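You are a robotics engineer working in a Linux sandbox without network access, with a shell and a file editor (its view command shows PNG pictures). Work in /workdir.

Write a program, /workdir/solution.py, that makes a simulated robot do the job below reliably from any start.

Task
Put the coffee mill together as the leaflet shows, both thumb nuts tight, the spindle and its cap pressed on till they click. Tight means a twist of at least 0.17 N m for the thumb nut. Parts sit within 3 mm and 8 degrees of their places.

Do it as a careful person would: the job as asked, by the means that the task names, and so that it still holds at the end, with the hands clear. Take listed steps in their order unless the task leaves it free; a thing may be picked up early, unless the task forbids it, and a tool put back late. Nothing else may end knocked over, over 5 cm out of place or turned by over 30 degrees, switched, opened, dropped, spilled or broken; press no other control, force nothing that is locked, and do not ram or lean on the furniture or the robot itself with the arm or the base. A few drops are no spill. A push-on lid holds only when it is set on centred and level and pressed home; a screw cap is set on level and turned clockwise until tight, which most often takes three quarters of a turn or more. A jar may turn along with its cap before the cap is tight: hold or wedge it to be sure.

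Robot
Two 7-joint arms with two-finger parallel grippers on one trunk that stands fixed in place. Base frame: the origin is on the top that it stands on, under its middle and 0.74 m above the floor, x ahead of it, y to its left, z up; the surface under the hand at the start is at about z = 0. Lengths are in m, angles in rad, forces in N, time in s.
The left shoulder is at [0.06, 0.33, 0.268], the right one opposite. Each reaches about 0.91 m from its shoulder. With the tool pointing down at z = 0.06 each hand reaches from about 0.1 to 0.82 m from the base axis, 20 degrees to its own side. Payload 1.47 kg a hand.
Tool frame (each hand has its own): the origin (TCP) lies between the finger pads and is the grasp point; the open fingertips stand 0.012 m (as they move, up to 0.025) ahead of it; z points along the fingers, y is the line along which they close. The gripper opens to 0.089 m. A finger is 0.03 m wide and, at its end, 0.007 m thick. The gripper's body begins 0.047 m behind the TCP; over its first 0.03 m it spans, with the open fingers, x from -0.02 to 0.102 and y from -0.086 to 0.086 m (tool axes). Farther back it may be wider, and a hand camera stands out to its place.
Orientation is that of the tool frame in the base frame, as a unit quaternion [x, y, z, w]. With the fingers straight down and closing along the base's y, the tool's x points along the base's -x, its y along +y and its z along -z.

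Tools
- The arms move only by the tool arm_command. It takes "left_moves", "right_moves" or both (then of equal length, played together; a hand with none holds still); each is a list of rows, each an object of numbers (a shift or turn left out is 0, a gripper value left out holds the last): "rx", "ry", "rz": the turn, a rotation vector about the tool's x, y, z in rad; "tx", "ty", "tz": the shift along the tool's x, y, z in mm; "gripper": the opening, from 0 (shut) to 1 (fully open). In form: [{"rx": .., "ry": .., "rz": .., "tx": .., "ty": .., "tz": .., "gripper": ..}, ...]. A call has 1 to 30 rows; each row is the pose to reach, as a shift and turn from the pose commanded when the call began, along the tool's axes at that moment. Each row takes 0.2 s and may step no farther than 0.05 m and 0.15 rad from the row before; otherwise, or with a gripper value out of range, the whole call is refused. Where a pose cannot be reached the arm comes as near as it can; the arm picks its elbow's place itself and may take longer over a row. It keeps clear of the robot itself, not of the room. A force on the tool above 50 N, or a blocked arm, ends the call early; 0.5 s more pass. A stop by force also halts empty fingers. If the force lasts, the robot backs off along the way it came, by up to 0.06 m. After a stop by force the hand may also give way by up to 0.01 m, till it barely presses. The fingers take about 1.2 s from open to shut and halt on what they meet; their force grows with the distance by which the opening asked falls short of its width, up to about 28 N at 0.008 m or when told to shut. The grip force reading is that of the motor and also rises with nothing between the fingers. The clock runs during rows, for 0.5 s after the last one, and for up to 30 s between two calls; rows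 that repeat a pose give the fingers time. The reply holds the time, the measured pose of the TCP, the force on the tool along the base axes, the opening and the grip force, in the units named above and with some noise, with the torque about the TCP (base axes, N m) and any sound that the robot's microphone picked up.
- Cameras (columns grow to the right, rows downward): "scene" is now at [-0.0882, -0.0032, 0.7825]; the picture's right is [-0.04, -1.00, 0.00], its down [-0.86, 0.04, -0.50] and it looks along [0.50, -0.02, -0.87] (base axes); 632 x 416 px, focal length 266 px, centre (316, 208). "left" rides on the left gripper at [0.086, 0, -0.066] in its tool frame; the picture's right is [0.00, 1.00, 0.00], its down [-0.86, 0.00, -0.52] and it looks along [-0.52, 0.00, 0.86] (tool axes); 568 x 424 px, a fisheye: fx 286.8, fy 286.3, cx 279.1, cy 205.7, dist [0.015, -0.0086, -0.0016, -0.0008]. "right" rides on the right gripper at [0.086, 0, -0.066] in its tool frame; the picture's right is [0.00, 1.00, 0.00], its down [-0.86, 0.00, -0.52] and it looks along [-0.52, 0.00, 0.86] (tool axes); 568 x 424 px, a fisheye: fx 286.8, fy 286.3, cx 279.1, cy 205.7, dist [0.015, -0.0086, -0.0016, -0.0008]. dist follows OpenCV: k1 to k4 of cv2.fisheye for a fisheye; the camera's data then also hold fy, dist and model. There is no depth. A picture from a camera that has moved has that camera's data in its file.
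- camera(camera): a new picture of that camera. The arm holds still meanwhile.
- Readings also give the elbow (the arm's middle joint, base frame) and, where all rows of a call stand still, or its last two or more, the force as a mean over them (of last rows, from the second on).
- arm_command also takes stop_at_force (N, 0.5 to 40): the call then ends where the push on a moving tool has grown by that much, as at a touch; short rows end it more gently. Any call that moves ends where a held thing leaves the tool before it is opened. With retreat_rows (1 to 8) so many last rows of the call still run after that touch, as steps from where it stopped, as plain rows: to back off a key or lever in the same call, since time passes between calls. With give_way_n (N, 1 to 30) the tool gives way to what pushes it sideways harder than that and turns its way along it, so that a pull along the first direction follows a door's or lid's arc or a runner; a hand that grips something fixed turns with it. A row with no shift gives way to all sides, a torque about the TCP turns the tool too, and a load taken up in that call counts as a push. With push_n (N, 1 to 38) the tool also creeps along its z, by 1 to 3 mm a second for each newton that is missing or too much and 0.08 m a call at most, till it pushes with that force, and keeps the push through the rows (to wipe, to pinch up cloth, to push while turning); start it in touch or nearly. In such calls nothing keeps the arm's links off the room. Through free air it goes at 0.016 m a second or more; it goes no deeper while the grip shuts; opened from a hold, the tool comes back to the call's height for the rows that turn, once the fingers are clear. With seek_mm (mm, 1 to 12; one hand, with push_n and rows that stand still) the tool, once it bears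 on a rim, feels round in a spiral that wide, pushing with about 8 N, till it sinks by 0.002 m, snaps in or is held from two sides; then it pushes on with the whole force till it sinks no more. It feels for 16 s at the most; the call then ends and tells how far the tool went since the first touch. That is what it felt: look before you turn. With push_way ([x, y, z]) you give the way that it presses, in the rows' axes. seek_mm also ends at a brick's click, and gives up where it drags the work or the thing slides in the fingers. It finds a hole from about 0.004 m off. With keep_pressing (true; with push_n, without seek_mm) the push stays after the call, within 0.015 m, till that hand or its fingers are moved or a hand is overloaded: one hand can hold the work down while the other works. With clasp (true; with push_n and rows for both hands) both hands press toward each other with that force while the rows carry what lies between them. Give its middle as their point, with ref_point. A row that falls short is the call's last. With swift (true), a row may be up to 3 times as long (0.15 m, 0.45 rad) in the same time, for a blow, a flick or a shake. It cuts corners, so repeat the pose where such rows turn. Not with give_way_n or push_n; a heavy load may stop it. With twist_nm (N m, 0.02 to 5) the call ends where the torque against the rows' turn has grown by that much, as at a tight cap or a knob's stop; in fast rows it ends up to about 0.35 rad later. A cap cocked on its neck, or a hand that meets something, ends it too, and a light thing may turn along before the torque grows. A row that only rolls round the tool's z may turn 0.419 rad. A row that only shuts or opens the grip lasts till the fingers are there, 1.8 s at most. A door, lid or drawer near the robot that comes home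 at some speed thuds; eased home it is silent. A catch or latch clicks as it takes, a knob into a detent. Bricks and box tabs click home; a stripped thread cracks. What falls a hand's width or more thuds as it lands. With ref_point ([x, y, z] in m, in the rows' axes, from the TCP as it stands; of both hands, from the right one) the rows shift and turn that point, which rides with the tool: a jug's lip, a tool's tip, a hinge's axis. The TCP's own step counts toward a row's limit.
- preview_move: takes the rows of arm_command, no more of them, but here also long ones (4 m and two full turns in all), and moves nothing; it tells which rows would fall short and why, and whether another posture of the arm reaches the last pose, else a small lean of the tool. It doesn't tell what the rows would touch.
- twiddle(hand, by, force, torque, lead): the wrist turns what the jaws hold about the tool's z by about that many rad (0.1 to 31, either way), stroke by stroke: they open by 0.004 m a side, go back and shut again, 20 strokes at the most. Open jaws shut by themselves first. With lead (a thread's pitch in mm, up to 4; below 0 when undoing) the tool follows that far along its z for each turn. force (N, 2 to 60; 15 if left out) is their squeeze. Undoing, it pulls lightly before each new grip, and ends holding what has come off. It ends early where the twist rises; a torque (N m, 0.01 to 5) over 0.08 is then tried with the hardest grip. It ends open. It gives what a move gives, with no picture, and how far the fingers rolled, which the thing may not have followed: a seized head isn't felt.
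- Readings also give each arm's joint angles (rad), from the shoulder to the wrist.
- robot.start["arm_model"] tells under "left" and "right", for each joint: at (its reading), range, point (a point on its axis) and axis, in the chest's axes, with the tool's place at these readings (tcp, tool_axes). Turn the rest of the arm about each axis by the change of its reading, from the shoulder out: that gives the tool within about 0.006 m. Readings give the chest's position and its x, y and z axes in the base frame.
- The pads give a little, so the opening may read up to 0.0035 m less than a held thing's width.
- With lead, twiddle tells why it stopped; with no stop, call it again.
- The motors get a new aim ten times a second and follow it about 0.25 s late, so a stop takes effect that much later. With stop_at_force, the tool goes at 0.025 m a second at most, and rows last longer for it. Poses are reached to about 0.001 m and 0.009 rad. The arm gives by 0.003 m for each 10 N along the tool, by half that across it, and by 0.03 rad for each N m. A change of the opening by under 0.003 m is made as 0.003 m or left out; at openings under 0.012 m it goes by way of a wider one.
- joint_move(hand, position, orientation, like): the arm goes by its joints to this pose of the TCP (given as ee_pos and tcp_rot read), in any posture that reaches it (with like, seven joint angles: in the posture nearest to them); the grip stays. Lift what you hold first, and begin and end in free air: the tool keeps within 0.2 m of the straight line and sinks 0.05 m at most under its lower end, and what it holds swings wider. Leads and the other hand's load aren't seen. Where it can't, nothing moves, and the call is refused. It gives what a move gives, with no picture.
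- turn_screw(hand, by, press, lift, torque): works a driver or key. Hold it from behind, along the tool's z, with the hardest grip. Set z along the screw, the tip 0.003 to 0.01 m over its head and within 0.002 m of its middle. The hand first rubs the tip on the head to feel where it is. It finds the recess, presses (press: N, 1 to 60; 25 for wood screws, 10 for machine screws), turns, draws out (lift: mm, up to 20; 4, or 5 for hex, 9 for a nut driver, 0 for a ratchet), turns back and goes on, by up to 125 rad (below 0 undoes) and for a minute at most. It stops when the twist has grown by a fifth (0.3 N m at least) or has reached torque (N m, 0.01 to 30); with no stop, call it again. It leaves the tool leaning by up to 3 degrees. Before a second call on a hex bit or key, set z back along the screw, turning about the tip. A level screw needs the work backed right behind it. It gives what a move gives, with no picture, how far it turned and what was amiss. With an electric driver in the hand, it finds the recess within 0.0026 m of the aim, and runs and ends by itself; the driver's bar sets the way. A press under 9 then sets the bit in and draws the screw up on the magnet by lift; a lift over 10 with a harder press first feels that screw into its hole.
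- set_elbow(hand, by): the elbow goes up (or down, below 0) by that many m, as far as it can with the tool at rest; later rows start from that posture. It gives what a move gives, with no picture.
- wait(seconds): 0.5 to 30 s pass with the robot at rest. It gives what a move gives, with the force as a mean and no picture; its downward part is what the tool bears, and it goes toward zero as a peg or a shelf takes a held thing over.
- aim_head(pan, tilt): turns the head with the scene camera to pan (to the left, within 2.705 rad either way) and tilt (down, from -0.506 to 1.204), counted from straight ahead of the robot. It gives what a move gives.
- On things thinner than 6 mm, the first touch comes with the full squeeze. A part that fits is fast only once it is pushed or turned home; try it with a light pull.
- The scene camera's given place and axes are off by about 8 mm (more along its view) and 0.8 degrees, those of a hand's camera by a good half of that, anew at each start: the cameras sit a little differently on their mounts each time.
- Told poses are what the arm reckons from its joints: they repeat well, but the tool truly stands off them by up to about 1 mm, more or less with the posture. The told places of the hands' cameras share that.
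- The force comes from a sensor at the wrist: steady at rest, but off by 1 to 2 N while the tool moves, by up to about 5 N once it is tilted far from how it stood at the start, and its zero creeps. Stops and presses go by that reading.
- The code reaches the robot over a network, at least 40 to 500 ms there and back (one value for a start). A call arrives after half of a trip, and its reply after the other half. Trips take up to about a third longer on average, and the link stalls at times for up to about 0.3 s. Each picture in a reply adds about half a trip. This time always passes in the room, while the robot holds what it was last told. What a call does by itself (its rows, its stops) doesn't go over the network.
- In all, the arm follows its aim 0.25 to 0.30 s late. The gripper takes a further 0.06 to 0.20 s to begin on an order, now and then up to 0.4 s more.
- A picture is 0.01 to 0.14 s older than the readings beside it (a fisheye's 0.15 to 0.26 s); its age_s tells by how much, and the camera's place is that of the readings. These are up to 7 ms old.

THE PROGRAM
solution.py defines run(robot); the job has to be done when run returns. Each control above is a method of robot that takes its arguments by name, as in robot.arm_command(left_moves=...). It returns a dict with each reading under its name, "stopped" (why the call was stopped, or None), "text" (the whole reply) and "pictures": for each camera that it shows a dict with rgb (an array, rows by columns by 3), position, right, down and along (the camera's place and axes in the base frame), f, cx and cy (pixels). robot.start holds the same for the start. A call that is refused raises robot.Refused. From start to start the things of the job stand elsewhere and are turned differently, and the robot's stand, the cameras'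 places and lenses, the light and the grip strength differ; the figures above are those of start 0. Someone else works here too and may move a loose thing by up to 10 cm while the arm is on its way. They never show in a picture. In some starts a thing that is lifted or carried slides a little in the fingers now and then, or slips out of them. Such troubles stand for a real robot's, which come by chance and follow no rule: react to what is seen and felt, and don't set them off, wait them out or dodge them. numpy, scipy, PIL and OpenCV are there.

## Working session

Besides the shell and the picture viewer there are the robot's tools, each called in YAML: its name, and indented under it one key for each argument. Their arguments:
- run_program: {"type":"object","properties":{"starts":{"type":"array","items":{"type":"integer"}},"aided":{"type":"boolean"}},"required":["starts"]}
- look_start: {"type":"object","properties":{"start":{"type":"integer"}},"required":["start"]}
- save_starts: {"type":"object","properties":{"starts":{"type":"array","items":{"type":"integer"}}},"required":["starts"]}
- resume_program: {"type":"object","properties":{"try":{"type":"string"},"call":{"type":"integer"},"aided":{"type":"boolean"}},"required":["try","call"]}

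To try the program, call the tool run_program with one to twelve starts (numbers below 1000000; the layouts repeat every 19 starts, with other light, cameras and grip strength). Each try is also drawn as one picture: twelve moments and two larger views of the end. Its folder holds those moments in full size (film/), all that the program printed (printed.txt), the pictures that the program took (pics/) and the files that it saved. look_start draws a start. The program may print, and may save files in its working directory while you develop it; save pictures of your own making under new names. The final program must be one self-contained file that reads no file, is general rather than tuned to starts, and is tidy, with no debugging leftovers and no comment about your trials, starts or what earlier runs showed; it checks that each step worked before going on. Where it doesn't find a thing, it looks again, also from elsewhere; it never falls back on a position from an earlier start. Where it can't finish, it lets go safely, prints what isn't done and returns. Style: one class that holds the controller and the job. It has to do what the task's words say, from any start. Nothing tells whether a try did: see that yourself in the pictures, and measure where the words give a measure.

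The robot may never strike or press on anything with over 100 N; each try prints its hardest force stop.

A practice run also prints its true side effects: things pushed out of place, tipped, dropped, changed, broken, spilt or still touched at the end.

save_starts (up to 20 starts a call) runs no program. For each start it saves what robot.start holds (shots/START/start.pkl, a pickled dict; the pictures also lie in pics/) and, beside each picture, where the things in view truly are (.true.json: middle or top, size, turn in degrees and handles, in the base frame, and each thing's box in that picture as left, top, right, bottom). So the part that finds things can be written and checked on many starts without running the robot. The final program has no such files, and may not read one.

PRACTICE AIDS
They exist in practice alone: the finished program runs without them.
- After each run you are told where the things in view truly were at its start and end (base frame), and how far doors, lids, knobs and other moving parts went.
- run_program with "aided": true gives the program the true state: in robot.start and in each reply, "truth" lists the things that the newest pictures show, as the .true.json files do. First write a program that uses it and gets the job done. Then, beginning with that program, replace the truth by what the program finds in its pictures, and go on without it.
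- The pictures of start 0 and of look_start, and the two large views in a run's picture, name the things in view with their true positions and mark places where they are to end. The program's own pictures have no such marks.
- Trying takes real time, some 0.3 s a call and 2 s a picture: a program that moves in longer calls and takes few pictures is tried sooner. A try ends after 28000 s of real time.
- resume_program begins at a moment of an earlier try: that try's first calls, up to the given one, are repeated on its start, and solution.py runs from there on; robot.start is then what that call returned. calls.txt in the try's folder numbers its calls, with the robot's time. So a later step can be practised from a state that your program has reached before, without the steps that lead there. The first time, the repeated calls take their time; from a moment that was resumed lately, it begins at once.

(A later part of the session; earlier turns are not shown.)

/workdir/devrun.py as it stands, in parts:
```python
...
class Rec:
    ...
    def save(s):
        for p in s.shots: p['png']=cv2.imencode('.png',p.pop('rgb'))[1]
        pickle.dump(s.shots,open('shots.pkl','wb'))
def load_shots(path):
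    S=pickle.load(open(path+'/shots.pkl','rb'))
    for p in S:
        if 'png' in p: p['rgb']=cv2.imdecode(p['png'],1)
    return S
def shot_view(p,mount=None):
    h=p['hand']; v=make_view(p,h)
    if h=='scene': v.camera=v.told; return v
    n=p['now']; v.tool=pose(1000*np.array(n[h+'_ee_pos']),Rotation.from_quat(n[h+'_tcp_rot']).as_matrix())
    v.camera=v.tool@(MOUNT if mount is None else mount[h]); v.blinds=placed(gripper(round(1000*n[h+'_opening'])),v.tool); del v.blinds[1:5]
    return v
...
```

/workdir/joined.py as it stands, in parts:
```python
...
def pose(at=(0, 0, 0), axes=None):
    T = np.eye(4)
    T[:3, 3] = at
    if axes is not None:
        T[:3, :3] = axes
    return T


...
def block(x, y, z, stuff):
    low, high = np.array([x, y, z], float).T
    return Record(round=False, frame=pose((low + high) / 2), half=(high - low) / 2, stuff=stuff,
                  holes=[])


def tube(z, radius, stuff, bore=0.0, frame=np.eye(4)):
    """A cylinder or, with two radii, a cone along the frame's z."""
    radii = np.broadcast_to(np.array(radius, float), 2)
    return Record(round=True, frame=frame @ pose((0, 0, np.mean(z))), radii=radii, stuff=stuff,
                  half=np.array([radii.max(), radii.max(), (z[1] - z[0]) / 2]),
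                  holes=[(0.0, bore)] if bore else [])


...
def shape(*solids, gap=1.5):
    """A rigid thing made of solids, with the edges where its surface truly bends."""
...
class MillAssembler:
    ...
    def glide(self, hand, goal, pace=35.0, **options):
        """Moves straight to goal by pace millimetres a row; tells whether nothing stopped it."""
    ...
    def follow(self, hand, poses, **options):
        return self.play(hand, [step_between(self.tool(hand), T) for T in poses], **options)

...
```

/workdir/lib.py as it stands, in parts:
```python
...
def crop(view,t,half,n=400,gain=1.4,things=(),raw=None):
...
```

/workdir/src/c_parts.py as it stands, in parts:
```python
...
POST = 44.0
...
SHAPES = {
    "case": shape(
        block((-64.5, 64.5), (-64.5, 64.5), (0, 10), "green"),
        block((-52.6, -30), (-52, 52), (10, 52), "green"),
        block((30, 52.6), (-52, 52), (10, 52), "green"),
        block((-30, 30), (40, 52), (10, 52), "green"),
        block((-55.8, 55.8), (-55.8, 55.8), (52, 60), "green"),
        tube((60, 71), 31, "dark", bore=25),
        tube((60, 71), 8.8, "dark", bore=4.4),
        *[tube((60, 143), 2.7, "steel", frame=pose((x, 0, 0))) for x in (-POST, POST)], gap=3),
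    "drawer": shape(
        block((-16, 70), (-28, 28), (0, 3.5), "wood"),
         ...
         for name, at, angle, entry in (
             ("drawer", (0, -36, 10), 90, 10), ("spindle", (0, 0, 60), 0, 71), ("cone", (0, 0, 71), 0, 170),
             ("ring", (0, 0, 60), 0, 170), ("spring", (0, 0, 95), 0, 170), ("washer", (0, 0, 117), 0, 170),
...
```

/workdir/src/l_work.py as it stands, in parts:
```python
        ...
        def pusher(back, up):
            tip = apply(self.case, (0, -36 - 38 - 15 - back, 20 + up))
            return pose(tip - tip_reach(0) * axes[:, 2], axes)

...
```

```bash
cd /workdir; cat src/k_handle.py src/l_work.py devrun.py solution.py lib.py
```

```text
    # ------------------------------------------------------------ planning a grip

    def site(self, hand, kind, T, way_in, spare, without=()):
        """A place where a hand is to close on a part or let it go.

        way_in lists the shifts through which the hand comes, spare the openings beyond the waist.
        """
        return Record(hand=hand, kind=kind, pose=T, way_in=way_in, spare=spare, reach={},
                      obstacles=self.obstacles(hand, without))

    def pick_site(self, hand, part):
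        axis = part.pose[:3, 2] if part.pose[2, 2] > 0.5 else EZ
        return self.site(hand, part.kind, part.pose, [h * axis for h in (55, 40, 25, 12, 0)], (14, 9, 6), [part])

    def place_site(self, hand, kind, T, rise):
        return self.site(hand, kind, T, [h * EZ for h in np.linspace(rise, 0, int(rise / 14) + 2)], (9, 5))

    def stance(self, site, grip):
        """The best way to stand at a site with this grip, turned about the part's z, or None."""
        goals = {a: site.pose @ spin(a * EZ) @ grip.pose for a in turnings(site.kind)}
        if (grip.side, grip.lean) not in site.reach:
            plans = {a: self.posture(site.hand, [shifted(T, site.way_in[0]), T], site.obstacles)
                     for a, T in goals.items()}
            site.reach[grip.side, grip.lean] = sorted((plan.cost, a) for a, plan in plans.items() if plan)
        best = None
        for awkward, angle in site.reach[grip.side, grip.lean]:
            if best and best.cost < awkward + 0.12:
                break
            for extra in site.spare:
                opening = round(WAISTS[site.kind][0] + extra)
                poses = [shifted(goals[angle], by) for by in site.way_in]
                if clearance(hand_body(opening), poses[-1:], site.obstacles, 1) < 0.4:
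                    continue
                gap = clearance(hand_body(opening), poses, site.obstacles[1:], 8)
                cost = awkward + 0.8 / (max(gap, 0) + 0.6) + 0.04 * (site.spare[0] - extra)
                if gap >= 0.4 and (best is None or cost < best.cost):
                    best = Record(cost=cost, angle=angle, opening=opening, goal=goals[angle], first=poses[0])
                if gap > 3:
                    break
        return best

    def plan(self, part, place_site):
        """The hand and grip with which a part is best taken from where it lies to a site, or None."""
        best = None
        for extra, hand in zip((0, 0.4), sorted(HANDS, key=lambda h: length(shoulder(h) - part.pose[:3, 3]))):
            source, target = self.pick_site(hand, part), place_site(hand)
            for grip in grips(part.kind):
                if best and best.cost < grip.cost + extra + 0.3:
                    break
                pick = self.stance(source, grip)
                place = pick and self.stance(target, grip)
                if place and (best is None or grip.cost + extra + pick.cost + place.cost < best.cost):
                    best = Record(cost=grip.cost + extra + pick.cost + place.cost, hand=hand, grip=grip,
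                                  pick=pick, place=place)
        return best
    # ------------------------------------------------------------ taking and placing

    def locate(self, part, views):
        """Brings a part's pose up to date from close views."""
        found = fit(views, SHAPES[part.kind], part.pose, sliding(4, 1e-4 if SHAPES[part.kind].round else 0.1),
                    (6, 3, 2))
        print("  located", part.kind, step_between(part.pose, found.pose)[:2], round(found.support, 2))
        part.pose = found.pose

    def close_in(self, hand, goal, way):
        """Goes to goal from the side of way, slowly at the end; tells whether it got there."""
        self.glide(hand, shifted(goal, 22 * way))
        return not self.follow(hand, [shifted(goal, d * way) for d in (17, 12, 8, 4, 0)], stop_at_force=8)["stopped"]

    def take(self, part, plan):
        hand, width = plan.hand, WAISTS[part.kind][0]
        way = unit(plan.pick.first[:3, 3] - plan.pick.goal[:3, 3])
        self.set_fingers(hand, plan.pick.opening)
        self.travel(hand, plan.pick.first, [plan.pick.goal])
        self.locate(part, [self.look(hand)])
        goal = part.pose @ spin(plan.pick.angle * EZ) @ plan.grip.pose
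        self.close_in(hand, goal, way)
        self.set_fingers(hand, 0)
        off = step_between(goal, self.tool(hand))
        print("  grasp off", off[:3], "opening", self.opening(hand), width)
        if not width - 4.5 < self.opening(hand) < width + 2:
            raise Trouble("the fingers did not close on the " + part.kind)
        self.loose = [p for p in self.loose if p is not part]
        self.held[hand] = Record(kind=part.kind, hold=inverse(plan.grip.pose @ pose(off[:3] * [1, 0, 1])))
        self.glide(hand, shifted(self.tool(hand), 55 * way), pace=14)

    def refit_hold(self, hand, view):
        part = self.held[hand]
        found = fit([view], SHAPES[part.kind], view.tool @ part.hold, [2, 0.5, 0.4, 0.004, 0.03, 0.004], (5, 3, 2))
        step = step_between(view.tool @ part.hold, found.pose)
        print("  in hand", step * [1, 1, 1, 57, 57, 57], round(found.support, 2))
        part.hold = nudged(part.hold, step * [1, 0, 1, 0, 1, 0])

    def refit_case(self, hand, view):
        others = [s for o in self.mill()[1:] for s in o.solids]
        if self.held[hand]:
            others += placed(SHAPES[self.held[hand].kind].solids, view.tool @ self.held[hand].hold)
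        found = fit([view], SHAPES["case"], self.case, sliding(2, 0.01), (4, 2, 2), others)
        print("  case", step_between(self.case, found.pose)[[0, 1, 5]] * [1, 1, 57], round(found.support, 2))
        self.case = found.pose

    def height_over(self, hand, goal):
        return self.tool(hand)[2, 3] - goal[2, 3]

    def lower(self, hand, goal, force=4.0):
        """Goes straight down to goal and a little beyond, till it touches; gives the height left."""
        top = self.height_over(hand, goal) - 2
        heights = np.linspace(top, -3, int(np.clip((top + 3) / 3, 2, 30)))
        self.follow(hand, [shifted(goal, h * EZ) for h in heights], stop_at_force=force)
        return self.height_over(hand, goal)

    def push_down(self, hand, force, rows=4, **options):
        way = self.tool(hand)[:3, :3].T @ -EZ
        return self.play(hand, [np.zeros(6)] * rows, push_n=force, push_way=way.tolist(), **options)

    def let_go(self, hand, opening, rise):
        self.set_fingers(hand, opening)
        self.held[hand] = None
        self.glide(hand, shifted(self.tool(hand), rise * EZ), pace=20)

    def set_on(self, name, plan):
        """Threads the held part onto its place; gives the tool's pose at which it sits home."""
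        hand, step = plan.hand, STEPS[name]
        entry = step.entry - step.pose[2, 3]

        def goal():
            return self.case @ step.pose @ spin(plan.place.angle * EZ) @ inverse(self.held[hand].hold)

        self.travel(hand, shifted(goal(), (entry + 18) * EZ), [goal()])
        view = self.look(hand)
        self.refit_hold(hand, view)
        self.refit_case(hand, view)
        for heights in ((14, 10), (6.5, 3)):
            self.follow(hand, [shifted(goal(), (entry + h) * EZ) for h in heights])
        print("  over", step_between(shifted(goal(), (entry + 3) * EZ), self.tool(hand)) * [1, 1, 1, 57, 57, 57])
        left = self.lower(hand, goal())
        print("  left", round(left, 1), self.force(hand))
        if left > 3 and left > entry - 3:
            self.push_down(hand, 8, seek_mm=4)
            print("  sought", step_between(goal(), self.tool(hand))[:3])
        return goal()

    def fit_part(self, name):
        step = STEPS[name]
        part = min((p for p in self.loose if p.kind == step.kind), key=lambda p: length(p.pose[:3, 3] - self.case[:3, 3]))
        if name == "drawer":
            return self.fit_drawer(part)
        entry = step.entry - step.pose[2, 3]
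        plan = self.plan(part, lambda hand: self.place_site(hand, part.kind, self.case @ step.pose, entry + 18))
        print(name, plan.hand, plan.grip.lean, plan.grip.height, plan.grip.aside, round(plan.place.angle / DEG))
        hand = plan.hand
        self.take(part, plan)
        goal = self.set_on(name, plan)
        if name in ("spindle", "cap"):
            reply = self.push_down(hand, 28, 10)
            print("  pressed", round(self.height_over(hand, goal), 1), "click" in reply["text"])
        if step.kind == "nut":
            for _ in range(3):
                reply = self.call("twiddle", hand=hand, by=20, torque=0.25, lead=1.0)
                print("  twiddled", round(self.height_over(hand, goal), 1))
                if "no stop" not in reply["text"]:
                    break
        self.let_go(hand, plan.place.opening, max(entry + 10, 25))
        self.built[name] = step

    def fit_drawer(self, part):
        inward = self.case[:3, 1]
        half_in = shifted(self.case @ STEPS["drawer"].pose, -39 * inward)
        way_in = [-57 * inward + 60 * EZ, -57 * inward + 30 * EZ, -57 * inward, -28 * inward, 0 * EZ]
        plan = self.plan(part, lambda hand: self.site(hand, "drawer", half_in, way_in, (9,), [part]))
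        print("drawer", plan.hand, plan.grip.lean, plan.grip.height)
        hand = plan.hand
        self.take(part, plan)

        def goal(back, up):
            T = self.case @ shifted(STEPS["drawer"].pose, (0, -back, up))
            return T @ spin(plan.place.angle * EZ) @ inverse(self.held[hand].hold)

        self.travel(hand, goal(96, 45), [goal(39, 0)])
        view = self.look(hand)
        self.refit_case(hand, view)
        self.follow(hand, [goal(96, up) for up in (30, 15, 8, 2)], stop_at_force=8)
        self.follow(hand, [goal(back, 2) for back in np.linspace(93, 39, 14)], stop_at_force=5)
        print("  in", step_between(goal(39, 2), self.tool(hand))[:3], self.force(hand))
        print("  left", self.lower(hand, goal(39, 0), 3))
        self.let_go(hand, plan.place.opening, 45)
        self.set_fingers(hand, 0)
        axes = self.tool(hand)[:3, :3]

        def pusher(back, up):
            tip = apply(self.case, (0, -36 - 38 - 15 - back, 20 + up))
            return pose(tip - tip_reach(0) * axes[:, 2], axes)

        self.follow(hand, [pusher(46, 45)])
        self.follow(hand, [pusher(46, up) for up in (30, 15, 6, 0)], stop_at_force=8)
        self.follow(hand, [pusher(back, 0) for back in np.linspace(43, -12, 19)], stop_at_force=4)
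        print("  pushed", step_between(pusher(0, 0), self.tool(hand))[:3], self.force(hand))
        self.follow(hand, [pusher(8, 0), pusher(8, 25), pusher(8, 60)])
        self.built["drawer"] = STEPS["drawer"]
from lib import *
import traceback
class Rec:
    """wraps a robot: logs calls, keeps pictures with the readings"""
    def __init__(s,robot): s._r=robot; s.start=robot.start; s.Refused=robot.Refused; s.last=robot.start; s.shots=[]; s.n=0; s.truth={}; s.log=open('log.txt','w'); s.tag=''; s._t(robot.start)
    def _t(s,r):
        if r.get('truth'): s.latest=r['truth']
    def __getattr__(s,name):
        def f(**k):
            try: r=getattr(s._r,name)(**k)
            except s.Refused as e:
                print('REFUSED',name,str(e)[:200],file=s.log,flush=True); raise
            s.n+=1; s._t(r)
            if 'left_ee_pos' in r: s.last=r
            h=k.get('hand') or k.get('camera') or ('left' if 'left_moves' in k else 'right' if 'right_moves' in k else None)
            if name=='camera':
                p=dict(r['pictures'][k['camera']]); p.update(hand=k['camera'],now={a:b for a,b in s.last.items() if a not in('pictures','text','truth')},truth=r.get('truth'),n=s.n,tag=s.tag)
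                s.shots.append(p); print(s.n,'camera',h,'shot',len(s.shots)-1,file=s.log,flush=True)
            elif name!='wait' and h:
                ex=[l for l in r['text'].split('\n') if not l.startswith(('left_','right_','chest','head','time_s','right joints','left joints'))]
                opt={a:b for a,b in k.items() if not a.endswith('_moves') and a not in('hand','position','orientation','like')}
                if h+'_moves' in k: opt['rows']=len(k[h+'_moves']); opt['last']={a:round(b,2) for a,b in k[h+'_moves'][-1].items() if abs(b)>.005 or a=='gripper'}
                if 'left_ee_pos' in r: print(s.n,f"t={r['time_s']}",name,h,opt,'p',np.round(np.array(r[h+'_ee_pos'])*1000,1).tolist(),'F',r[h+'_ft_force'],'M',r[h+'_moment'],'o',round(r[h+'_opening']*1000,1),'g',r[h+'_gripper_force'],' '.join(ex)[:400],file=s.log,flush=True)
                else: print(s.n,name,h,r['text'][:300],file=s.log,flush=True)
            return r
        return f
    def save(s):
        for p in s.shots: p['png']=cv2.imencode('.png',p.pop('rgb'))[1]
        pickle.dump(s.shots,open('shots.pkl','wb'))
def load_shots(path):
    S=pickle.load(open(path+'/shots.pkl','rb'))
    for p in S:
        if 'png' in p: p['rgb']=cv2.imdecode(p['png'],1)
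    return S
def shot_view(p,mount=None):
    h=p['hand']; v=make_view(p,h)
    if h=='scene': v.camera=v.told; return v
    n=p['now']; v.tool=pose(1000*np.array(n[h+'_ee_pos']),Rotation.from_quat(n[h+'_tcp_rot']).as_matrix())
    v.camera=v.tool@(MOUNT if mount is None else mount[h]); v.blinds=placed(gripper(round(1000*n[h+'_opening'])),v.tool); del v.blinds[1:5]
    return v
class Fake:
    class Refused(Exception): pass
    def __init__(s,st): s.start=st
LAY=pickle.load(open('/workdir/layouts.pkl','rb'))
def lay(s,name): return [t for t in LAY[s%19] if NAMES.get(t['name'],t['name'])==name]
def truth_part(t):
    n=NAMES[t['name']]
    return Record(kind=n,pose=truth_pose(t),tilt=t['tilt'])
def truth_world(m,s):
    L=LAY[s%19]
    m.loose=[truth_part(t) for t in L if t['name'] in NAMES and 'case' not in t['name']]
    g=lambda k:[p for p in m.loose if p.kind==k][0].pose
    R=turn(EZ*heading_of(g('bridge')[:3,0])); A=pose(g('bridge')[:3,3]*[1,1,0]-R@[-45,80,0],R)
    a=heading_of(g('spindle')[:3,3]-g('washer')[:3,3])-np.arctan2(150,85); R=turn(EZ*a); B=pose(g('spindle')[:3,3]*[1,1,0]-R@[80,80,0],R)
    m.fixtures+=[moved(part_body('crank board'),A),moved(part_body('burr board'),B)]; m.unseen=[]
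def checkpoint(m,rec,name):
    st={k:v for k,v in vars(m).items() if k not in('robot','now')}
    pickle.dump(st,open(f'state_{name.replace(" ","_")}.pkl','wb')); print('--- checkpoint',name,'after call',rec.n,'t',m.now['time_s'],file=rec.log,flush=True)
def restore(m,path): vars(m).update(pickle.load(open(path,'rb')))
def start_no():
    import os,re; return int(re.search(r'start(\d+)',os.getcwd()).group(1))
def fix_opening(m,s):
    if m.case[:3,0]@truth_pose(lay(s,'case')[0])[:3,0]<0: m.case=m.case@spin(EZ*np.pi)
import os; os.environ['OPENBLAS_NUM_THREADS']='1'
import sys; sys.path.insert(0,'/workdir')
from devrun import *
RESUME=None
def run(robot):
    rec=Rec(robot); m=MillAssembler(rec); t0=time.process_time(); s=start_no()
    try:
        if RESUME: restore(m,'/workdir/runs/'+RESUME)
        else:
            for h in HANDS: m.draw_in(h)
            v=m.overview(); m.find_room(v); m.case=m.spot_case(v)
            for h in HANDS:
                rec.tag='case'; m.study_case(h); rec.tag='survey'
                for x,y,hd in ((90,160,20),(400,200,180),(480,380,180),(280,400,0)):
                    m.look_at(h,(x,y*SIDE[h],0),320,hd*DEG*SIDE[h],12*DEG)
            fix_opening(m,s); truth_world(m,s)
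        for name in STEPS:
            if name not in m.built:
                checkpoint(m,rec,name); rec.tag=name; m.fit_part(name)
        for h in HANDS: m.park(h)
    except Exception: print(traceback.format_exc()[-700:])
    print('cpu',time.process_time()-t0)
    rec.save()
import glob as _g, os as _o, linecache as _l
_src='\n\n'.join(open(_f).read().rstrip('\n')+'\n' for _f in sorted(_g.glob('/workdir/src/[a-y]_*.py')))
_name='/workdir/joined.py'
if not _o.path.exists(_name) or open(_name).read()!=_src: open(_name,'w').write(_src)
exec(compile(_src, _name, 'exec'), globals())
import pickle, json, time
NAMES={'coffee mill case':'case','grounds box':'drawer','cone burr':'cone','ring burr':'ring','burr spring':'spring','thrust washer':'washer','copper hopper':'hopper','bridge bar':'bridge','grind collar':'collar','crank arm':'crank','crank grip':'grip','mill spindle':'spindle','thumb nut':'nut','spindle cap':'cap'}
def truth_pose(t):
    n=NAMES[t['name']]; R=turn(EZ*(t['yaw']+90*(n=='drawer'))*DEG)
    return pose(1000*np.array(t['centre'])-R@SHAPES[n].middle,R)
def crop(view,t,half,n=400,gain=1.4,things=(),raw=None):
    t=np.array(t,float); e=view.camera[:3,3]; a=unit(t-e)
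    r=np.cross(a,EZ) if abs(a[2])<0.97 else -view.camera[:3,0]; r=unit(r-a*(r@a)); dn=np.cross(a,r)
    g=(np.arange(n)+.5)/n*2*half-half
    im=cv2.remap(view.rgb,project(view,t+g[None,:,None]*r+g[:,None,None]*dn).astype(np.float32),None,cv2.INTER_CUBIC)
    im=np.ascontiguousarray((255*np.clip(im/255.*gain,0,1)**0.8).astype(np.uint8))
    for k,(th,T) in enumerate(things):
        Y=traces(view,th,T).points-e; Y=Y*(((t-e)@a)/(Y@a))[:,None]+e-t
        for u,v in zip((Y@r+half)/(2*half)*n-.5,(Y@dn+half)/(2*half)*n-.5):
            cv2.circle(im,(int(u*8),int(v*8)),8,[(255,0,255),(0,255,0),(0,255,255)][k%3],-1,cv2.LINE_AA,3)
    return im
def save(name,ims,cols):
    h,w=ims[0].shape[:2]; rows=-(-len(ims)//cols); M=np.zeros((rows*h,cols*w,3),np.uint8)
    for i,im in enumerate(ims): M[i//cols*h:i//cols*h+h,i%cols*w:i%cols*w+w]=im
    cv2.imwrite(name,M[...,::-1])
np.set_printoptions(precision=2,suppress=True,linewidth=170)
```

View /workdir/start0/pics/000_scene.png

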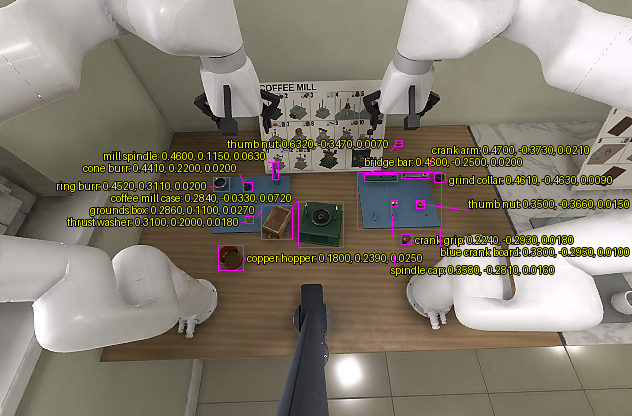

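```bash
cd /workdir; python - <<'E'
import re
p='src/c_parts.py'; s=open(p).read()
a=s.index('    "case": shape('); b=s.index('    "drawer": shape(')
s=s[:a]+'''    "case": shape(
        block((-64.7, 64.7), (-64.7, 64.7), (5, 11), "green"),
        block((-52.3, -29.6), (-51.5, 51.5), (11, 53.8), "green"),
        block((29.6, 52.3), (-51.5, 51.5), (11, 53.8), "green"),
        block((-29.6, 29.6), (40, 51.5), (11, 53.8), "green"),
        block((-55.75, 55.75), (-55.75, 55.75), (53.8, 60.2), "green"),
        tube((60.2, 71.4), 30.7, "dark", bore=24.9),
        tube((60.2, 71.4), 8.65, "dark", bore=4.2),
        *[tube((60.2, 142.9), 2.6, "steel", frame=pose((x, 0, 0))) for x in (-POST, POST)], gap=3),
'''+s[b:]
s=s.replace('("drawer", (0, -36, 10), 90, 10)','("drawer", (0, -36, 12), 90, 12)')
open(p,'w').write(s)
p='src/l_work.py'; s=open(p).read()
s=s.replace("self.follow(hand, [pusher(46, 45)])","self.glide(hand, pusher(46, 45))").replace("20 + up))","22 + up))")
open(p,'w').write(s)
E
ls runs
```

```text
002_start1
003_start0
004_start0
005_start0
006_start20
008_start39
009_start39
010_start39
011_start0
011_start21
011_start22
011_start23
011_start24
011_start25
012_start0
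012_start22
```

run_program:
  starts: [0,22]
  aided: true

```text
start 0: the program ran to its end; ended at 440 s after 230 calls; force stops 0; side effects: none; picture: runs/013_start0/film.png
truly, at the start (base frame, m): coffee mill case middle [0.284, -0.033, 0.072], turned -100.0 degrees; grounds box middle [0.286, 0.11, 0.027], turned -116.0 degrees; cone burr middle [0.441, 0.22, 0.02], turned 150.0 degrees; ring burr middle [0.452, 0.311, 0.02], turned 108.0 degrees; burr spring middle [0.394, 0.229, 0.019], turned -29.0 degrees; thrust washer middle [0.31, 0.2, 0.018], turned -90.0 degrees; copper hopper middle [0.18, 0.239, 0.025], turned -135.0 degrees; bridge bar middle [0.46, -0.25, 0.02], turned -90.0 degrees; grind collar middle [0.461, -0.463, 0.009], turned 127.0 degrees; crank arm middle [0.47, -0.373, 0.021], turned 89.0 degrees; crank grip middle [0.224, -0.293, 0.018], turned 90.0 degrees; mill spindle middle [0.46, 0.115, 0.063], turned -90.0 degrees; thumb nut middle [0.632, -0.347, 0.007], turned 39.0 degrees; thumb nut middle [0.35, -0.366, 0.015], turned 177.0 degrees; spindle cap middle [0.358, -0.281, 0.016], turned -89.0 degrees; blue crank board middle [0.38, -0.295, 0.01], turned -90.0 degrees
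truly, at the end (base frame, m): coffee mill case middle [0.284, -0.033, 0.072], turned -100.0 degrees; grounds box middle [0.264, -0.03, 0.031], turned -100.0 degrees; thrust washer middle [0.284, -0.033, 0.119], turned -11.0 degrees; copper hopper middle [0.285, -0.034, 0.097], turned -175.0 degrees; bridge bar middle [0.285, -0.033, 0.126], turned 80.0 degrees; grind collar middle [0.461, -0.463, 0.009], turned 127.0 degrees; crank arm middle [0.47, -0.373, 0.021], turned 89.0 degrees; crank grip middle [0.224, -0.293, 0.018], turned 90.0 degrees; thumb nut middle [0.632, -0.347, 0.007], turned 39.0 degrees; thumb nut middle [0.35, -0.366, 0.015], turned 177.0 degrees; spindle cap middle [0.358, -0.281, 0.016], turned -89.0 degrees; blue crank board middle [0.38, -0.295, 0.01], turned -90.0 degrees; blue burr board middle [0.38, 0.195, 0.017], turned -90.0 degrees
ndle [ 0.08 -0.82] 0.3
  grasp off [-0.1  -0.43  0.37] opening 8.0 8
  in hand [-0.82 -0.61  0.05  0.13 -0.52 -0.  ] 0.55
  case [-0.53  0.02 -0.05] 0.49
  over [ 1.04  0.07 -0.37  0.27 -0.12  0.28]
  left 1.3 [-0.3  0.8  0.5]
  pressed -16.6 False
cone left 14 15 10 195
  located cone [ 0.18 -0.06] 0.47
  grasp off [ 0.69  0.94 -0.75] opening 18.5 18.4
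  in hand [-0.74 -0.5   0.07  0.05  0.05 -0.  ] 0.69
  case [-0.05 -0.58  0.21] 0.54
  over [ 0.07 -0.37  0.64  0.05  0.04  0.  ]
  left 0.8 [0.  0.9 0.3]
ring left 19 16.8 10 90
  located ring [-0.34 -0.32] 0.5
  grasp off [-0.06  0.11  0.72] opening 47.5 47.6
  in hand [-1.02 -0.54 -0.54 -0.   -1.56  0.  ] 0.44
  case [0.31 0.31 0.13] 0.52
  over [-0.36  0.1   0.19 -0.09 -0.01 -0.34]
  left 1.0 [0.4 1.  0. ]
spring left 0 7 0 30
  located spring [-0.71 -0.4 ] 0.43
  grasp off [-0.46 -0.25  0.26] opening 14.5 14
  in hand [-1.28 -0.16 -0.04  0.    0.44  0.  ] 0.27
  case [-0.08 -0.19 -0.21] 0.63
  over [ 0.02 -0.45 -0.16 -0.14  0.36 -0.11]
  left 74.3 [-0.5  1.4  0.4]
  sought [-1.23  0.05 -0.27]
washer left 0 -3 0 270
  located washer [-0.57  0.47] 0.67
  grasp off [ 0.22  0.13 -0.37] opening 22.700000000000003 23.6
  in hand [-0.67 -0.64 -0.05 -0.   -0.94 -0.  ] 0.67
  case [-0.82 -0.21 -0.03] 0.45
  over [ 0.01  0.23  0.43  0.04  0.13 -0.16]
  left 0.7 [-0.5  0.6  1.1]
hopper left 25 23 0 30
  located hopper [ 0.55 -0.89] 0.58
  grasp off [-0.06 -0.06 -0.49] opening 58.7 60.2
  in hand [-0.17 -0.63  0.3   0.01 -0.17 -0.  ] 0.66
  case [ 1.24 -0.1  -0.03] 0.48
  over [ 0.25  0.44  0.85 -0.26 -0.17  0.05]
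  left 1.4 [-0.5  0.5  1. ]
bridge left 0 -3 0 180
  located bridge [ 0.02 -0.17] 0.65
  grasp off [-0.12 -0.47 -0.88] opening 24.0 24
  in hand [-0.32 -0.74 -0.13  0.01 -0.09 -0.  ] 0.63
  case [-0.88  0.5  -0.06] 0.46
  over [-0.46 -0.01  0.13 -0.09  0.02 -0.3 ]
  left 1.6 [-1.1  0.8  0.6]
first nut left -35 8.5 0 180
Traceback (most recent call last):
  File "solution.py", line 19, in run
    checkpoint(m,rec,name); rec.tag=name; m.fit_part(name)
                                          ~~~~~~~~~~^^^^^^
  File "/workdir/joined.py", line 1147, in fit_part
    self.take(part, plan)
    ~~~~~~~~~^^^^^^^^^^^^
  File "/workdir/joined.py", line 1069, in take
    self.travel(hand, plan.pick.first, [plan.pick.goal])
    ~~~~~~~~~~~^^^^^^^^^^^^^^^^^^^^^^^^^^^^^^^^^^^^^^^^^
  File "/workdir/joined.py", line 819, in travel
    raise Trouble("no way for the arm")
lib.Trouble: no way for the arm

cpu 32.65887432

start 22: the program ran to its end; ended at 123 s after 75 calls; force stops 0; side effects: mill drawer is still touched; picture: runs/013_start22/film.png
truly, at the start (base frame, m): coffee mill case middle [0.34, 0.014, 0.072], turned 88.0 degrees; grounds box middle [0.556, 0.381, 0.019], turned -58.0 degrees; cone burr middle [0.402, 0.112, 0.017], turned 95.0 degrees; ring burr middle [0.184, 0.129, 0.012], turned -95.0 degrees; burr spring middle [0.364, 0.217, 0.019], turned 134.0 degrees; thrust washer middle [0.31, 0.25, 0.018], turned -90.0 degrees; copper hopper middle [0.199, 0.271, 0.025], turned 43.0 degrees; bridge bar middle [0.46, -0.2, 0.02], turned -90.0 degrees; grind collar middle [0.388, -0.451, 0.009], turned -147.0 degrees; crank arm middle [0.361, -0.164, 0.021], turned -121.0 degrees; crank grip middle [0.186, -0.109, 0.018], turned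 -114.0 degrees; mill spindle middle [0.46, 0.165, 0.063], turned -90.0 degrees; thumb nut middle [0.365, -0.362, 0.015], turned 101.0 degrees; thumb nut middle [0.204, -0.232, 0.007], turned -86.0 degrees; spindle cap middle [0.358, -0.253, 0.016], turned 29.0 degrees; coffee mill leaflet middle [0.6, 0.0, 0.133], turned -90.0 degrees
truly, at the end (base frame, m): coffee mill case middle [0.34, 0.014, 0.072], turned 88.0 degrees; grounds box middle [0.556, 0.381, 0.019], turned -57.0 degrees; cone burr middle [0.402, 0.112, 0.017], turned 95.0 degrees; ring burr middle [0.184, 0.129, 0.012], turned -95.0 degrees; burr spring middle [0.364, 0.217, 0.019], turned 134.0 degrees; thrust washer middle [0.31, 0.25, 0.018], turned -90.0 degrees; copper hopper middle [0.199, 0.271, 0.025], turned 43.0 degrees; bridge bar middle [0.46, -0.2, 0.02], turned -90.0 degrees; grind collar middle [0.388, -0.451, 0.009], turned -147.0 degrees; crank arm middle [0.361, -0.164, 0.021], turned -121.0 degrees; crank grip middle [0.186, -0.109, 0.018], turned -114.0 degrees; mill spindle middle [0.46, 0.165, 0.063], turned -90.0 degrees; thumb nut middle [0.365, -0.362, 0.015], turned 101.0 degrees; thumb nut middle [0.204, -0.232, 0.007], turned -86.0 degrees; spindle cap middle [0.358, -0.253, 0.016], turned 29.0 degrees; blue burr board middle [0.38, 0.245, 0.017], turned -90.0 degrees
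drawer left 0 8
  located drawer [-1.14 -0.2 ] 0.32
  grasp off [-0.55  0.18  0.71] opening 58.0 56
Traceback (most recent call last):
  File "solution.py", line 19, in run
    checkpoint(m,rec,name); rec.tag=name; m.fit_part(name)
                                          ~~~~~~~~~~^^^^^^
  File "/workdir/joined.py", line 1142, in fit_part
    return self.fit_drawer(part)
           ~~~~~~~~~~~~~~~^^^^^^
  File "/workdir/joined.py", line 1168, in fit_drawer
    self.take(part, plan)
    ~~~~~~~~~^^^^^^^^^^^^
  File "/workdir/joined.py", line 1077, in take
    raise Trouble("the fingers did not close on the " + part.kind)
lib.Trouble: the fingers did not close on the drawer

cpu 7.858244885
```

View /workdir/runs/013_start0/film.png

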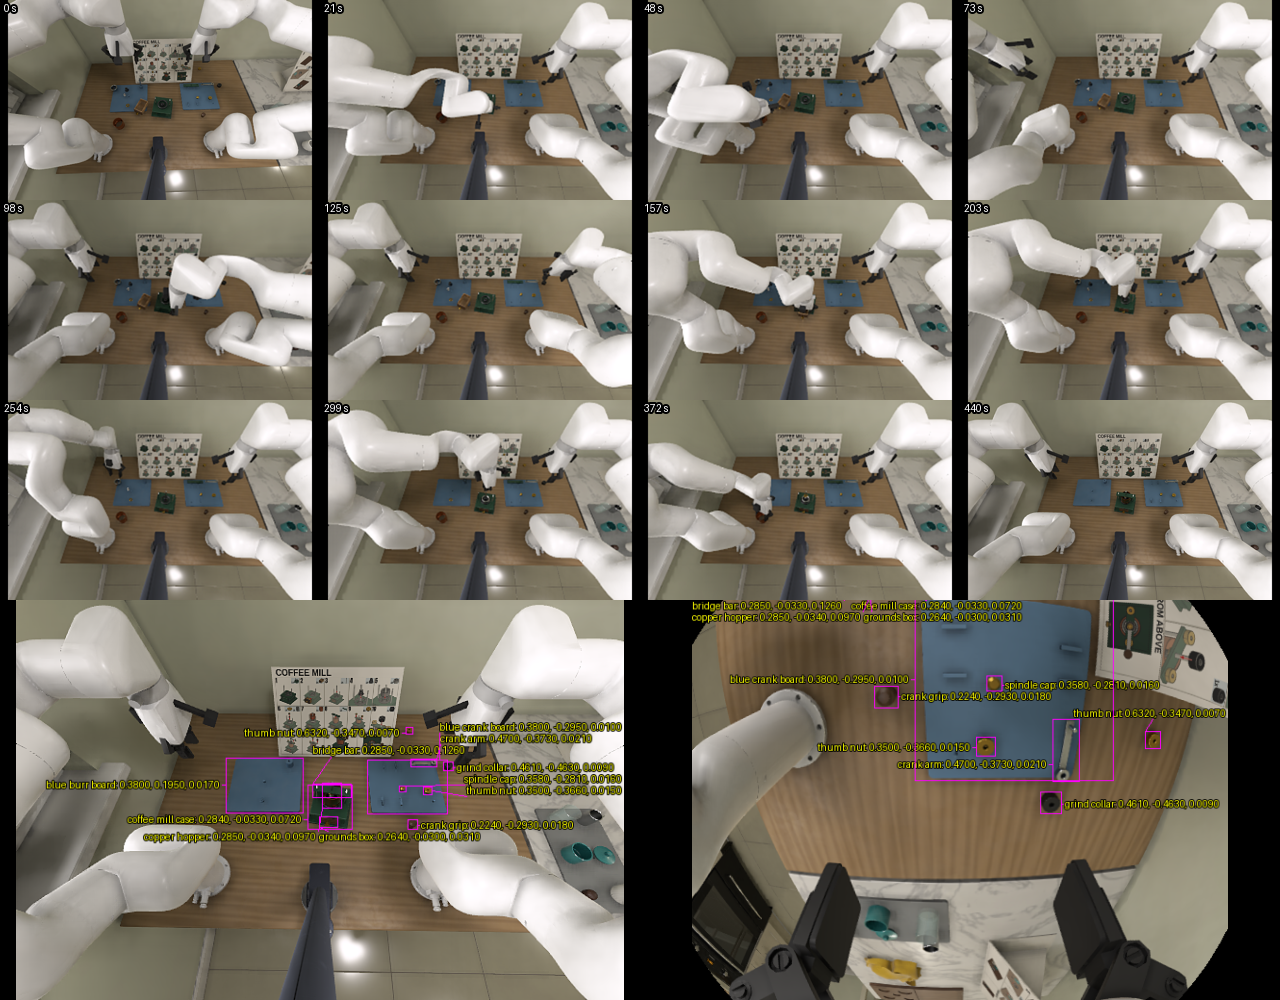

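```bash
cd /workdir; head -20 runs/013_start0/printed.txt; grep -n "checkpoint" runs/013_start0/log.txt; awk '/checkpoint drawer/,/checkpoint cone/' runs/013_start0/log.txt | cut -c1-420
```

```text
drawer left 0 8
  located drawer [-0.46 -0.56] 0.5
  grasp off [ 0.04 -0.23  0.51] opening 56.5 56
  case [ 0.85  0.72 -0.09] 0.6
  in [ 0.18 -1.12  0.2 ] [-0.2  0.2 -0.4]
  left -0.1998809397152428
  pushed [-1.08 -0.06  0.16] [-0.2  0.2 -0.1]
spindle left 0 64 0 165
  located spindle [ 0.08 -0.82] 0.3
  grasp off [-0.1  -0.43  0.37] opening 8.0 8
  in hand [-0.82 -0.61  0.05  0.13 -0.52 -0.  ] 0.55
  case [-0.53  0.02 -0.05] 0.49
  over [ 1.04  0.07 -0.37  0.27 -0.12  0.28]
  left 1.3 [-0.3  0.8  0.5]
  pressed -16.6 False
cone left 14 15 10 195
  located cone [ 0.18 -0.06] 0.47
  grasp off [ 0.69  0.94 -0.75] opening 18.5 18.4
  in hand [-0.74 -0.5   0.07  0.05  0.05 -0.  ] 0.69
  case [-0.05 -0.58  0.21] 0.54
50:--- checkpoint drawer after call 69 t 124.7
73:--- checkpoint spindle after call 93 t 168.5
93:--- checkpoint cone after call 114 t 204.2
112:--- checkpoint ring after call 134 t 242.1
128:--- checkpoint spring after call 151 t 282.0
146:--- checkpoint washer after call 170 t 317.7
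164:--- checkpoint hopper after call 189 t 351.7
182:--- checkpoint bridge after call 208 t 391.6
200:--- checkpoint first nut after call 227 t 426.7
--- checkpoint drawer after call 69 t 124.7
70 t=126.6 arm_command left {'rows': 1, 'last': {'gripper': 0.79}} p [310.0, 325.0, 300.0] F [-0.2, 0.3, -0.1] M [-0.04, -0.03, -0.01] o 70.0 g 0.1 
71 t=129.1 joint_move right {} p [309.5, -325.0, 299.7] F [0.2, 0.0, -0.1] M [0.01, 0.02, 0.02] o 88.7 g 0.0 
72 t=132.3 joint_move left {} p [271.3, 117.2, 92.1] F [-0.1, 0.4, 0.0] M [-0.07, -0.02, 0.01] o 70.0 g 0.1 
74 camera left shot 19
75 t=134.9 arm_command left {'rows': 1, 'last': {'tx': -0.27, 'ty': 0.6, 'tz': 32.69, 'rz': 0.01}} p [270.7, 116.8, 60.5] F [0.2, 0.1, 0.3] M [-0.05, 0.0, 0.0] o 70.0 g 0.1 
76 t=136.7 arm_command left {'stop_at_force': 8, 'rows': 5, 'last': {'tx': 0.15, 'ty': 0.04, 'tz': 22.79, 'ry': -0.01}} p [271.1, 116.9, 36.9] F [-0.2, 0.3, 0.1] M [-0.05, -0.03, 0.0] o 70.0 g 0.0 
77 t=138.8 arm_command left {'rows': 1, 'last': {'gripper': 0.0}} p [271.1, 116.9, 37.2] F [-0.2, 0.2, 0.2] M [-0.03, -0.02, 0.0] o 56.5 g 27.3 
78 t=140.3 arm_command left {'rows': 4, 'last': {'tx': -0.11, 'ty': 0.02, 'tz': -55.0}} p [271.0, 116.5, 92.2] F [-0.2, 0.3, -0.6] M [-0.06, -0.03, -0.01] o 56.5 g 27.2 
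79 t=142.0 arm_command left {'rows': 4, 'last': {'tx': -0.25, 'ty': 0.06, 'tz': -127.8}} p [271.0, 117.7, 220.0] F [-0.2, 0.1, -0.6] M [-0.04, -0.03, 0.0] o 56.5 g 27.4 
80 t=143.8 joint_move left {} p [153.8, -9.6, 220.2] F [0.0, 0.5, -0.4] M [-0.08, -0.02, 0.01] o 56.5 g 27.4 
81 t=145.4 arm_command left {'rows': 4, 'last': {'tx': 0.65, 'ty': -0.33, 'tz': 134.0}} p [155.1, -9.7, 85.4] F [-0.1, 0.3, -0.4] M [-0.07, -0.01, 0.01] o 56.5 g 27.0 
83 camera left shot 20
84 t=149.5 arm_command left {'stop_at_force': 8, 'rows': 4, 'last': {'tx': 0.08, 'ty': 1.46, 'tz': 42.9, 'rz': 0.01}} p [154.5, -11.6, 42.9] F [-0.2, 0.4, -0.5] M [-0.07, -0.03, 0.0] o 56.5 g 27.3 
85 t=153.1 arm_command left {'stop_at_force': 5, 'rows': 14, 'last': {'tx': 57.09, 'ty': -1.37, 'tz': -0.2}} p [211.3, -19.3, 43.0] F [-0.2, 0.2, -0.4] M [-0.05, -0.03, 0.01] o 56.5 g 26.9 
86 t=154.6 arm_command left {'stop_at_force': 3, 'rows': 2, 'last': {'tx': -0.15, 'ty': 1.09, 'tz': 4.81, 'rx': 0.01, 'ry': 0.01}} p [210.8, -20.5, 41.0] F [-0.4, 0.8, 0.8] M [-0.07, -0.02, 0.02] o 56.5 g 27.2 stopped in row 2 (left hand): the force on the tool changed by as much as was asked; the commanded pose now lies on the row's line, as far along as the tool got
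87 t=156.0 arm_command left {'rows': 1, 'last': {'gripper': 0.73}} p [210.9, -20.5, 40.9] F [-0.3, 0.2, 0.0] M [-0.05, -0.05, 0.0] o 65.5 g 0.0 
88 t=157.4 arm_command left {'rows': 3, 'last': {'tx': 0.08, 'ty': -0.1, 'tz': -45.0}} p [210.6, -20.5, 86.8] F [-0.1, 0.2, -0.1] M [-0.05, -0.01, 0.0] o 65.5 g 0.1 
89 t=159.3 arm_command left {'rows': 1, 'last': {'gripper': 0.0}} p [210.7, -20.6, 86.6] F [-0.2, 0.2, -0.1] M [-0.05, -0.03, 0.0] o 0.0 g 22.8 
90 t=160.5 arm_command left {'rows': 2, 'last': {'tx': -59.89, 'ty': -0.1, 'tz': -4.87}} p [152.1, -9.6, 91.2] F [0.0, 0.2, -0.2] M [-0.04, 0.0, 0.0] o 0.0 g 23.4 
91 t=163.1 arm_command left {'stop_at_force': 8, 'rows': 4, 'last': {'tx': -0.45, 'ty': 0.45, 'tz': 44.84}} p [151.4, -10.5, 46.0] F [0.0, 0.3, 0.3] M [-0.05, -0.01, 0.0] o 0.0 g 22.3 
92 t=167.2 arm_command left {'stop_at_force': 4, 'rows': 19, 'last': {'tx': 58.25, 'ty': -0.78, 'tz': -0.26}} p [196.0, -17.7, 46.2] F [-0.2, 0.2, -0.1] M [-0.05, -0.01, 0.0] o 0.0 g 22.6 stopped in row 17 (left hand): the force on the tool changed by as much as was asked; the commanded pose now lies on the row's line, as far along as the tool got
93 t=168.5 arm_command left {'rows': 3, 'last': {'tx': -6.81, 'ty': -0.05, 'tz': -60.17}} p [188.4, -16.2, 106.6] F [-0.1, 0.3, -0.2] M [-0.04, -0.01, 0.0] o 0.0 g 22.8 
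--- checkpoint spindle after call 93 t 168.5
94 t=170.2 arm_command left {'rows': 1, 'last': {'gripper': 0.25}} p [188.7, -16.4, 106.4] F [-0.1, 0.3, -0.1] M [-0.04, -0.03, 0.01] o 22.0 g 0.2 
95 t=171.7 arm_command left {'rows': 4, 'last': {'tx': 0.21, 'ty': -0.25, 'tz': -113.6}} p [189.3, -16.0, 220.5] F [-0.1, 0.1, 0.0] M [-0.04, -0.02, 0.0] o 22.0 g 0.1 
96 t=175.6 joint_move left {} p [460.5, 114.8, 220.3] F [0.1, 0.2, 0.0] M [-0.04, 0.0, 0.01] o 22.0 g 0.1 
97 t=176.8 arm_command left {'rows': 2, 'last': {'tx': 0.21, 'ty': 0.3, 'tz': 68.43}} p [459.9, 114.9, 151.6] F [-0.1, -0.2, 0.0] M [-0.01, -0.03, 0.0] o 22.0 g 0.0 
99 camera left shot 21
100 t=179.5 arm_command left {'rows': 1, 'last': {'tx': 0.62, 'ty': 0.55, 'tz': 32.83}} p [458.9, 114.7, 118.9] F [0.0, 0.2, 0.2] M [-0.04, -0.01, 0.02] o 22.0 g 0.1 
101 t=181.3 arm_command left {'stop_at_force': 8, 'rows': 5, 'last': {'tx': -0.38, 'ty': -0.05, 'tz': 22.03}} p [459.5, 114.8, 96.3] F [0.0, 0.2, -0.1] M [-0.05, -0.01, 0.0] o 22.0 g 0.0 
102 t=182.9 arm_command left {'rows': 1, 'last': {'gripper': 0.0}} p [459.6, 114.8, 96.5] F [0.3, 0.0, 0.0] M [-0.07, -0.03, 0.0] o 8.0 g 27.8 
103 t=184.4 arm_command left {'rows': 4, 'last': {'tx': -0.07, 'ty': 0.34, 'tz': -55.0}} p [459.3, 115.1, 151.8] F [-0.2, 0.3, -0.7] M [-0.06, -0.02, -0.01] o 8.0 g 27.6 
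104 t=185.9 arm_command left {'rows': 2, 'last': {'tx': -0.15, 'ty': 0.54, 'tz': -68.2}} p [458.7, 115.3, 220.3] F [0.1, 0.3, -0.3] M [-0.07, 0.0, 0.0] o 8.0 g 27.8 
105 t=191.0 joint_move left {} p [284.8, -33.7, 219.6] F [0.1, 0.3, -0.4] M [-0.06, 0.02, 0.0] o 8.0 g 28.1 
106 t=192.2 arm_command left {'rows': 2, 'last': {'tx': 0.04, 'ty': -0.14, 'tz': 42.1, 'rz': -0.01}} p [284.4, -33.7, 178.1] F [0.2, 0.4, -0.5] M [-0.08, 0.03, 0.01] o 8.0 g 28.2 
108 camera left shot 22
109 t=195.0 arm_command left {'rows': 2, 'last': {'tx': 2.22, 'ty': 0.07, 'tz': 8.66, 'ry': -0.01}} p [285.1, -32.0, 168.9] F [0.2, 0.2, -0.3] M [-0.05, 0.03, 0.0] o 8.0 g 28.3 
110 t=196.1 arm_command left {'rows': 2, 'last': {'tx': 0.57, 'ty': 0.15, 'tz': 6.46, 'rx': 0.01}} p [286.0, -30.7, 162.8] F [0.1, 0.4, -0.2] M [-0.07, 0.01, 0.0] o 8.0 g 27.8 
111 t=198.1 arm_command left {'stop_at_force': 4.0, 'rows': 5, 'last': {'tx': -0.85, 'ty': 0.02, 'tz': 17.37}} p [285.1, -32.1, 149.7] F [-0.3, 0.8, 0.5] M [-0.05, 0.03, 0.01] o 8.0 g 27.5 stopped in row 5 (left hand): the force on the tool changed by as much as was asked; the commanded pose now lies on the row's line, as far along as the tool got
112 t=200.8 arm_command left {'push_n': 28, 'push_way': [0.008285080356080474, -0.0018297968925449271, 0.9999640039955564], 'rows': 10, 'last': {}} p [284.4, -34.6, 131.8] F [-7.0, 3.4, 20.2] M [0.12, 0.38, 0.0] o 8.0 g 27.7 heard: snap
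113 t=203.0 arm_command left {'rows': 1, 'last': {'gripper': 0.19}} p [283.9, -33.2, 131.7] F [-0.1, 0.3, -0.1] M [-0.07, -0.01, 0.0] o 16.8 g 0.1 
114 t=204.2 arm_command left {'rows': 2, 'last': {'tx': -0.33, 'ty': -0.03, 'tz': -25.0}} p [285.6, -32.2, 146.3] F [0.1, 0.5, -0.2] M [-0.08, 0.02, -0.01] o 16.8 g 0.0 
--- checkpoint cone after call 114 t 204.2
```

```bash
cd /workdir; cat > t_v.py <<'E'
from devrun import *
import sys
run=sys.argv[1]; S=load_shots('runs/'+run)
import glob,os
st=pickle.load(open(max(glob.glob('runs/'+run+'/state_*.pkl'),key=os.path.getmtime),'rb'))
idx=[int(a) for a in sys.argv[2].split(',')]; half=float(sys.argv[3]); z=float(sys.argv[4])
ims=[]
for i in idx:
    v=shot_view(S[i],st['mount'])
    ims.append(crop(v,st['case'][:3,3]+z*EZ,half,420))
    cv2.putText(ims[-1],f"{i} {S[i]['tag']}",(5,18),0,.6,(255,255,0),1)
save('v/a.png',ims,3)
E
python t_v.py 013_start0 22,24,26,28,30,32,34 75 120; sed -n 93,204p runs/013_start0/log.txt | grep -v "^[0-9]* t=[0-9.]* joint_move" | grep -E "stopped|heard|push_n|checkpoint" | cut -c1-330
```

```text
--- checkpoint cone after call 114 t 204.2
132 t=238.8 arm_command left {'stop_at_force': 4.0, 'rows': 30, 'last': {'tx': 25.16, 'ty': 0.45, 'tz': 101.28}} p [283.1, -16.1, 109.2] F [0.0, 0.9, 0.3] M [-0.1, 0.03, -0.01] o 18.5 g 27.9 stopped in row 30 (left hand): the force on the tool changed by as much as was asked; the commanded pose now lies on the row's line, as far
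--- checkpoint ring after call 134 t 242.1
149 t=278.8 arm_command left {'stop_at_force': 4.0, 'rows': 30, 'last': {'tx': 41.12, 'ty': -0.02, 'tz': 108.42, 'rz': 0.01}} p [302.8, -36.2, 95.7] F [0.4, 1.0, 0.0] M [-0.07, -0.04, 0.02] o 47.5 g 27.4 stopped in row 30 (left hand): the force on the tool changed by as much as was asked; the commanded pose now lies on the row's
--- checkpoint spring after call 151 t 282.0
167 t=305.6 arm_command left {'stop_at_force': 4.0, 'rows': 26, 'last': {'tx': -1.14, 'ty': 0.25, 'tz': 81.15, 'ry': -0.01}} p [285.0, -34.0, 201.1] F [-0.5, 1.4, 0.4] M [-0.11, 0.01, 0.02] o 14.5 g 28.2 stopped in row 4 (left hand): the force on the tool changed by as much as was asked; the commanded pose now lies on the row's 
168 t=314.8 arm_command left {'push_n': 8, 'push_way': [-0.004422753698785094, 0.0006515217830112697, 0.9999900073346166], 'seek_mm': 4, 'rows': 4, 'last': {}} p [284.1, -32.5, 127.1] F [-0.1, 1.0, 0.9] M [-0.13, -0.01, 0.02] o 14.0 g 27.9 the left tool went since the first touch: [-0.0012, 0.0021, -0.0736] stopped in row 4 (lef
--- checkpoint washer after call 170 t 317.7
187 t=348.6 arm_command left {'stop_at_force': 4.0, 'rows': 18, 'last': {'tx': 0.82, 'ty': -0.19, 'tz': 58.56}} p [283.1, -32.7, 140.1] F [-0.5, 0.6, 1.1] M [-0.1, -0.05, 0.01] o 22.7 g 28.0 stopped in row 18 (left hand): the force on the tool changed by as much as was asked; the commanded pose now lies on the row's line, as far
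--- checkpoint hopper after call 189 t 351.7
206 t=388.3 arm_command left {'stop_at_force': 4.0, 'rows': 30, 'last': {'tx': 44.7, 'ty': -0.92, 'tz': 94.05}} p [288.0, -42.3, 114.5] F [-0.5, 0.5, 1.0] M [-0.11, -0.04, -0.02] o 58.7 g 27.4 stopped in row 30 (left hand): the force on the tool changed by as much as was asked; the commanded pose now lies on the row's line, as f
--- checkpoint bridge after call 208 t 391.6
225 t=424.1 arm_command left {'stop_at_force': 4.0, 'rows': 17, 'last': {'tx': 0.53, 'ty': -0.08, 'tz': 54.87, 'rz': 0.01}} p [284.9, -32.6, 145.6] F [-1.1, 0.8, 0.6] M [-0.1, -0.12, 0.03] o 24.0 g 27.7 stopped in row 17 (left hand): the force on the tool changed by as much as was asked; the commanded pose now lies on the row's 
--- checkpoint first nut after call 227 t 426.7
```

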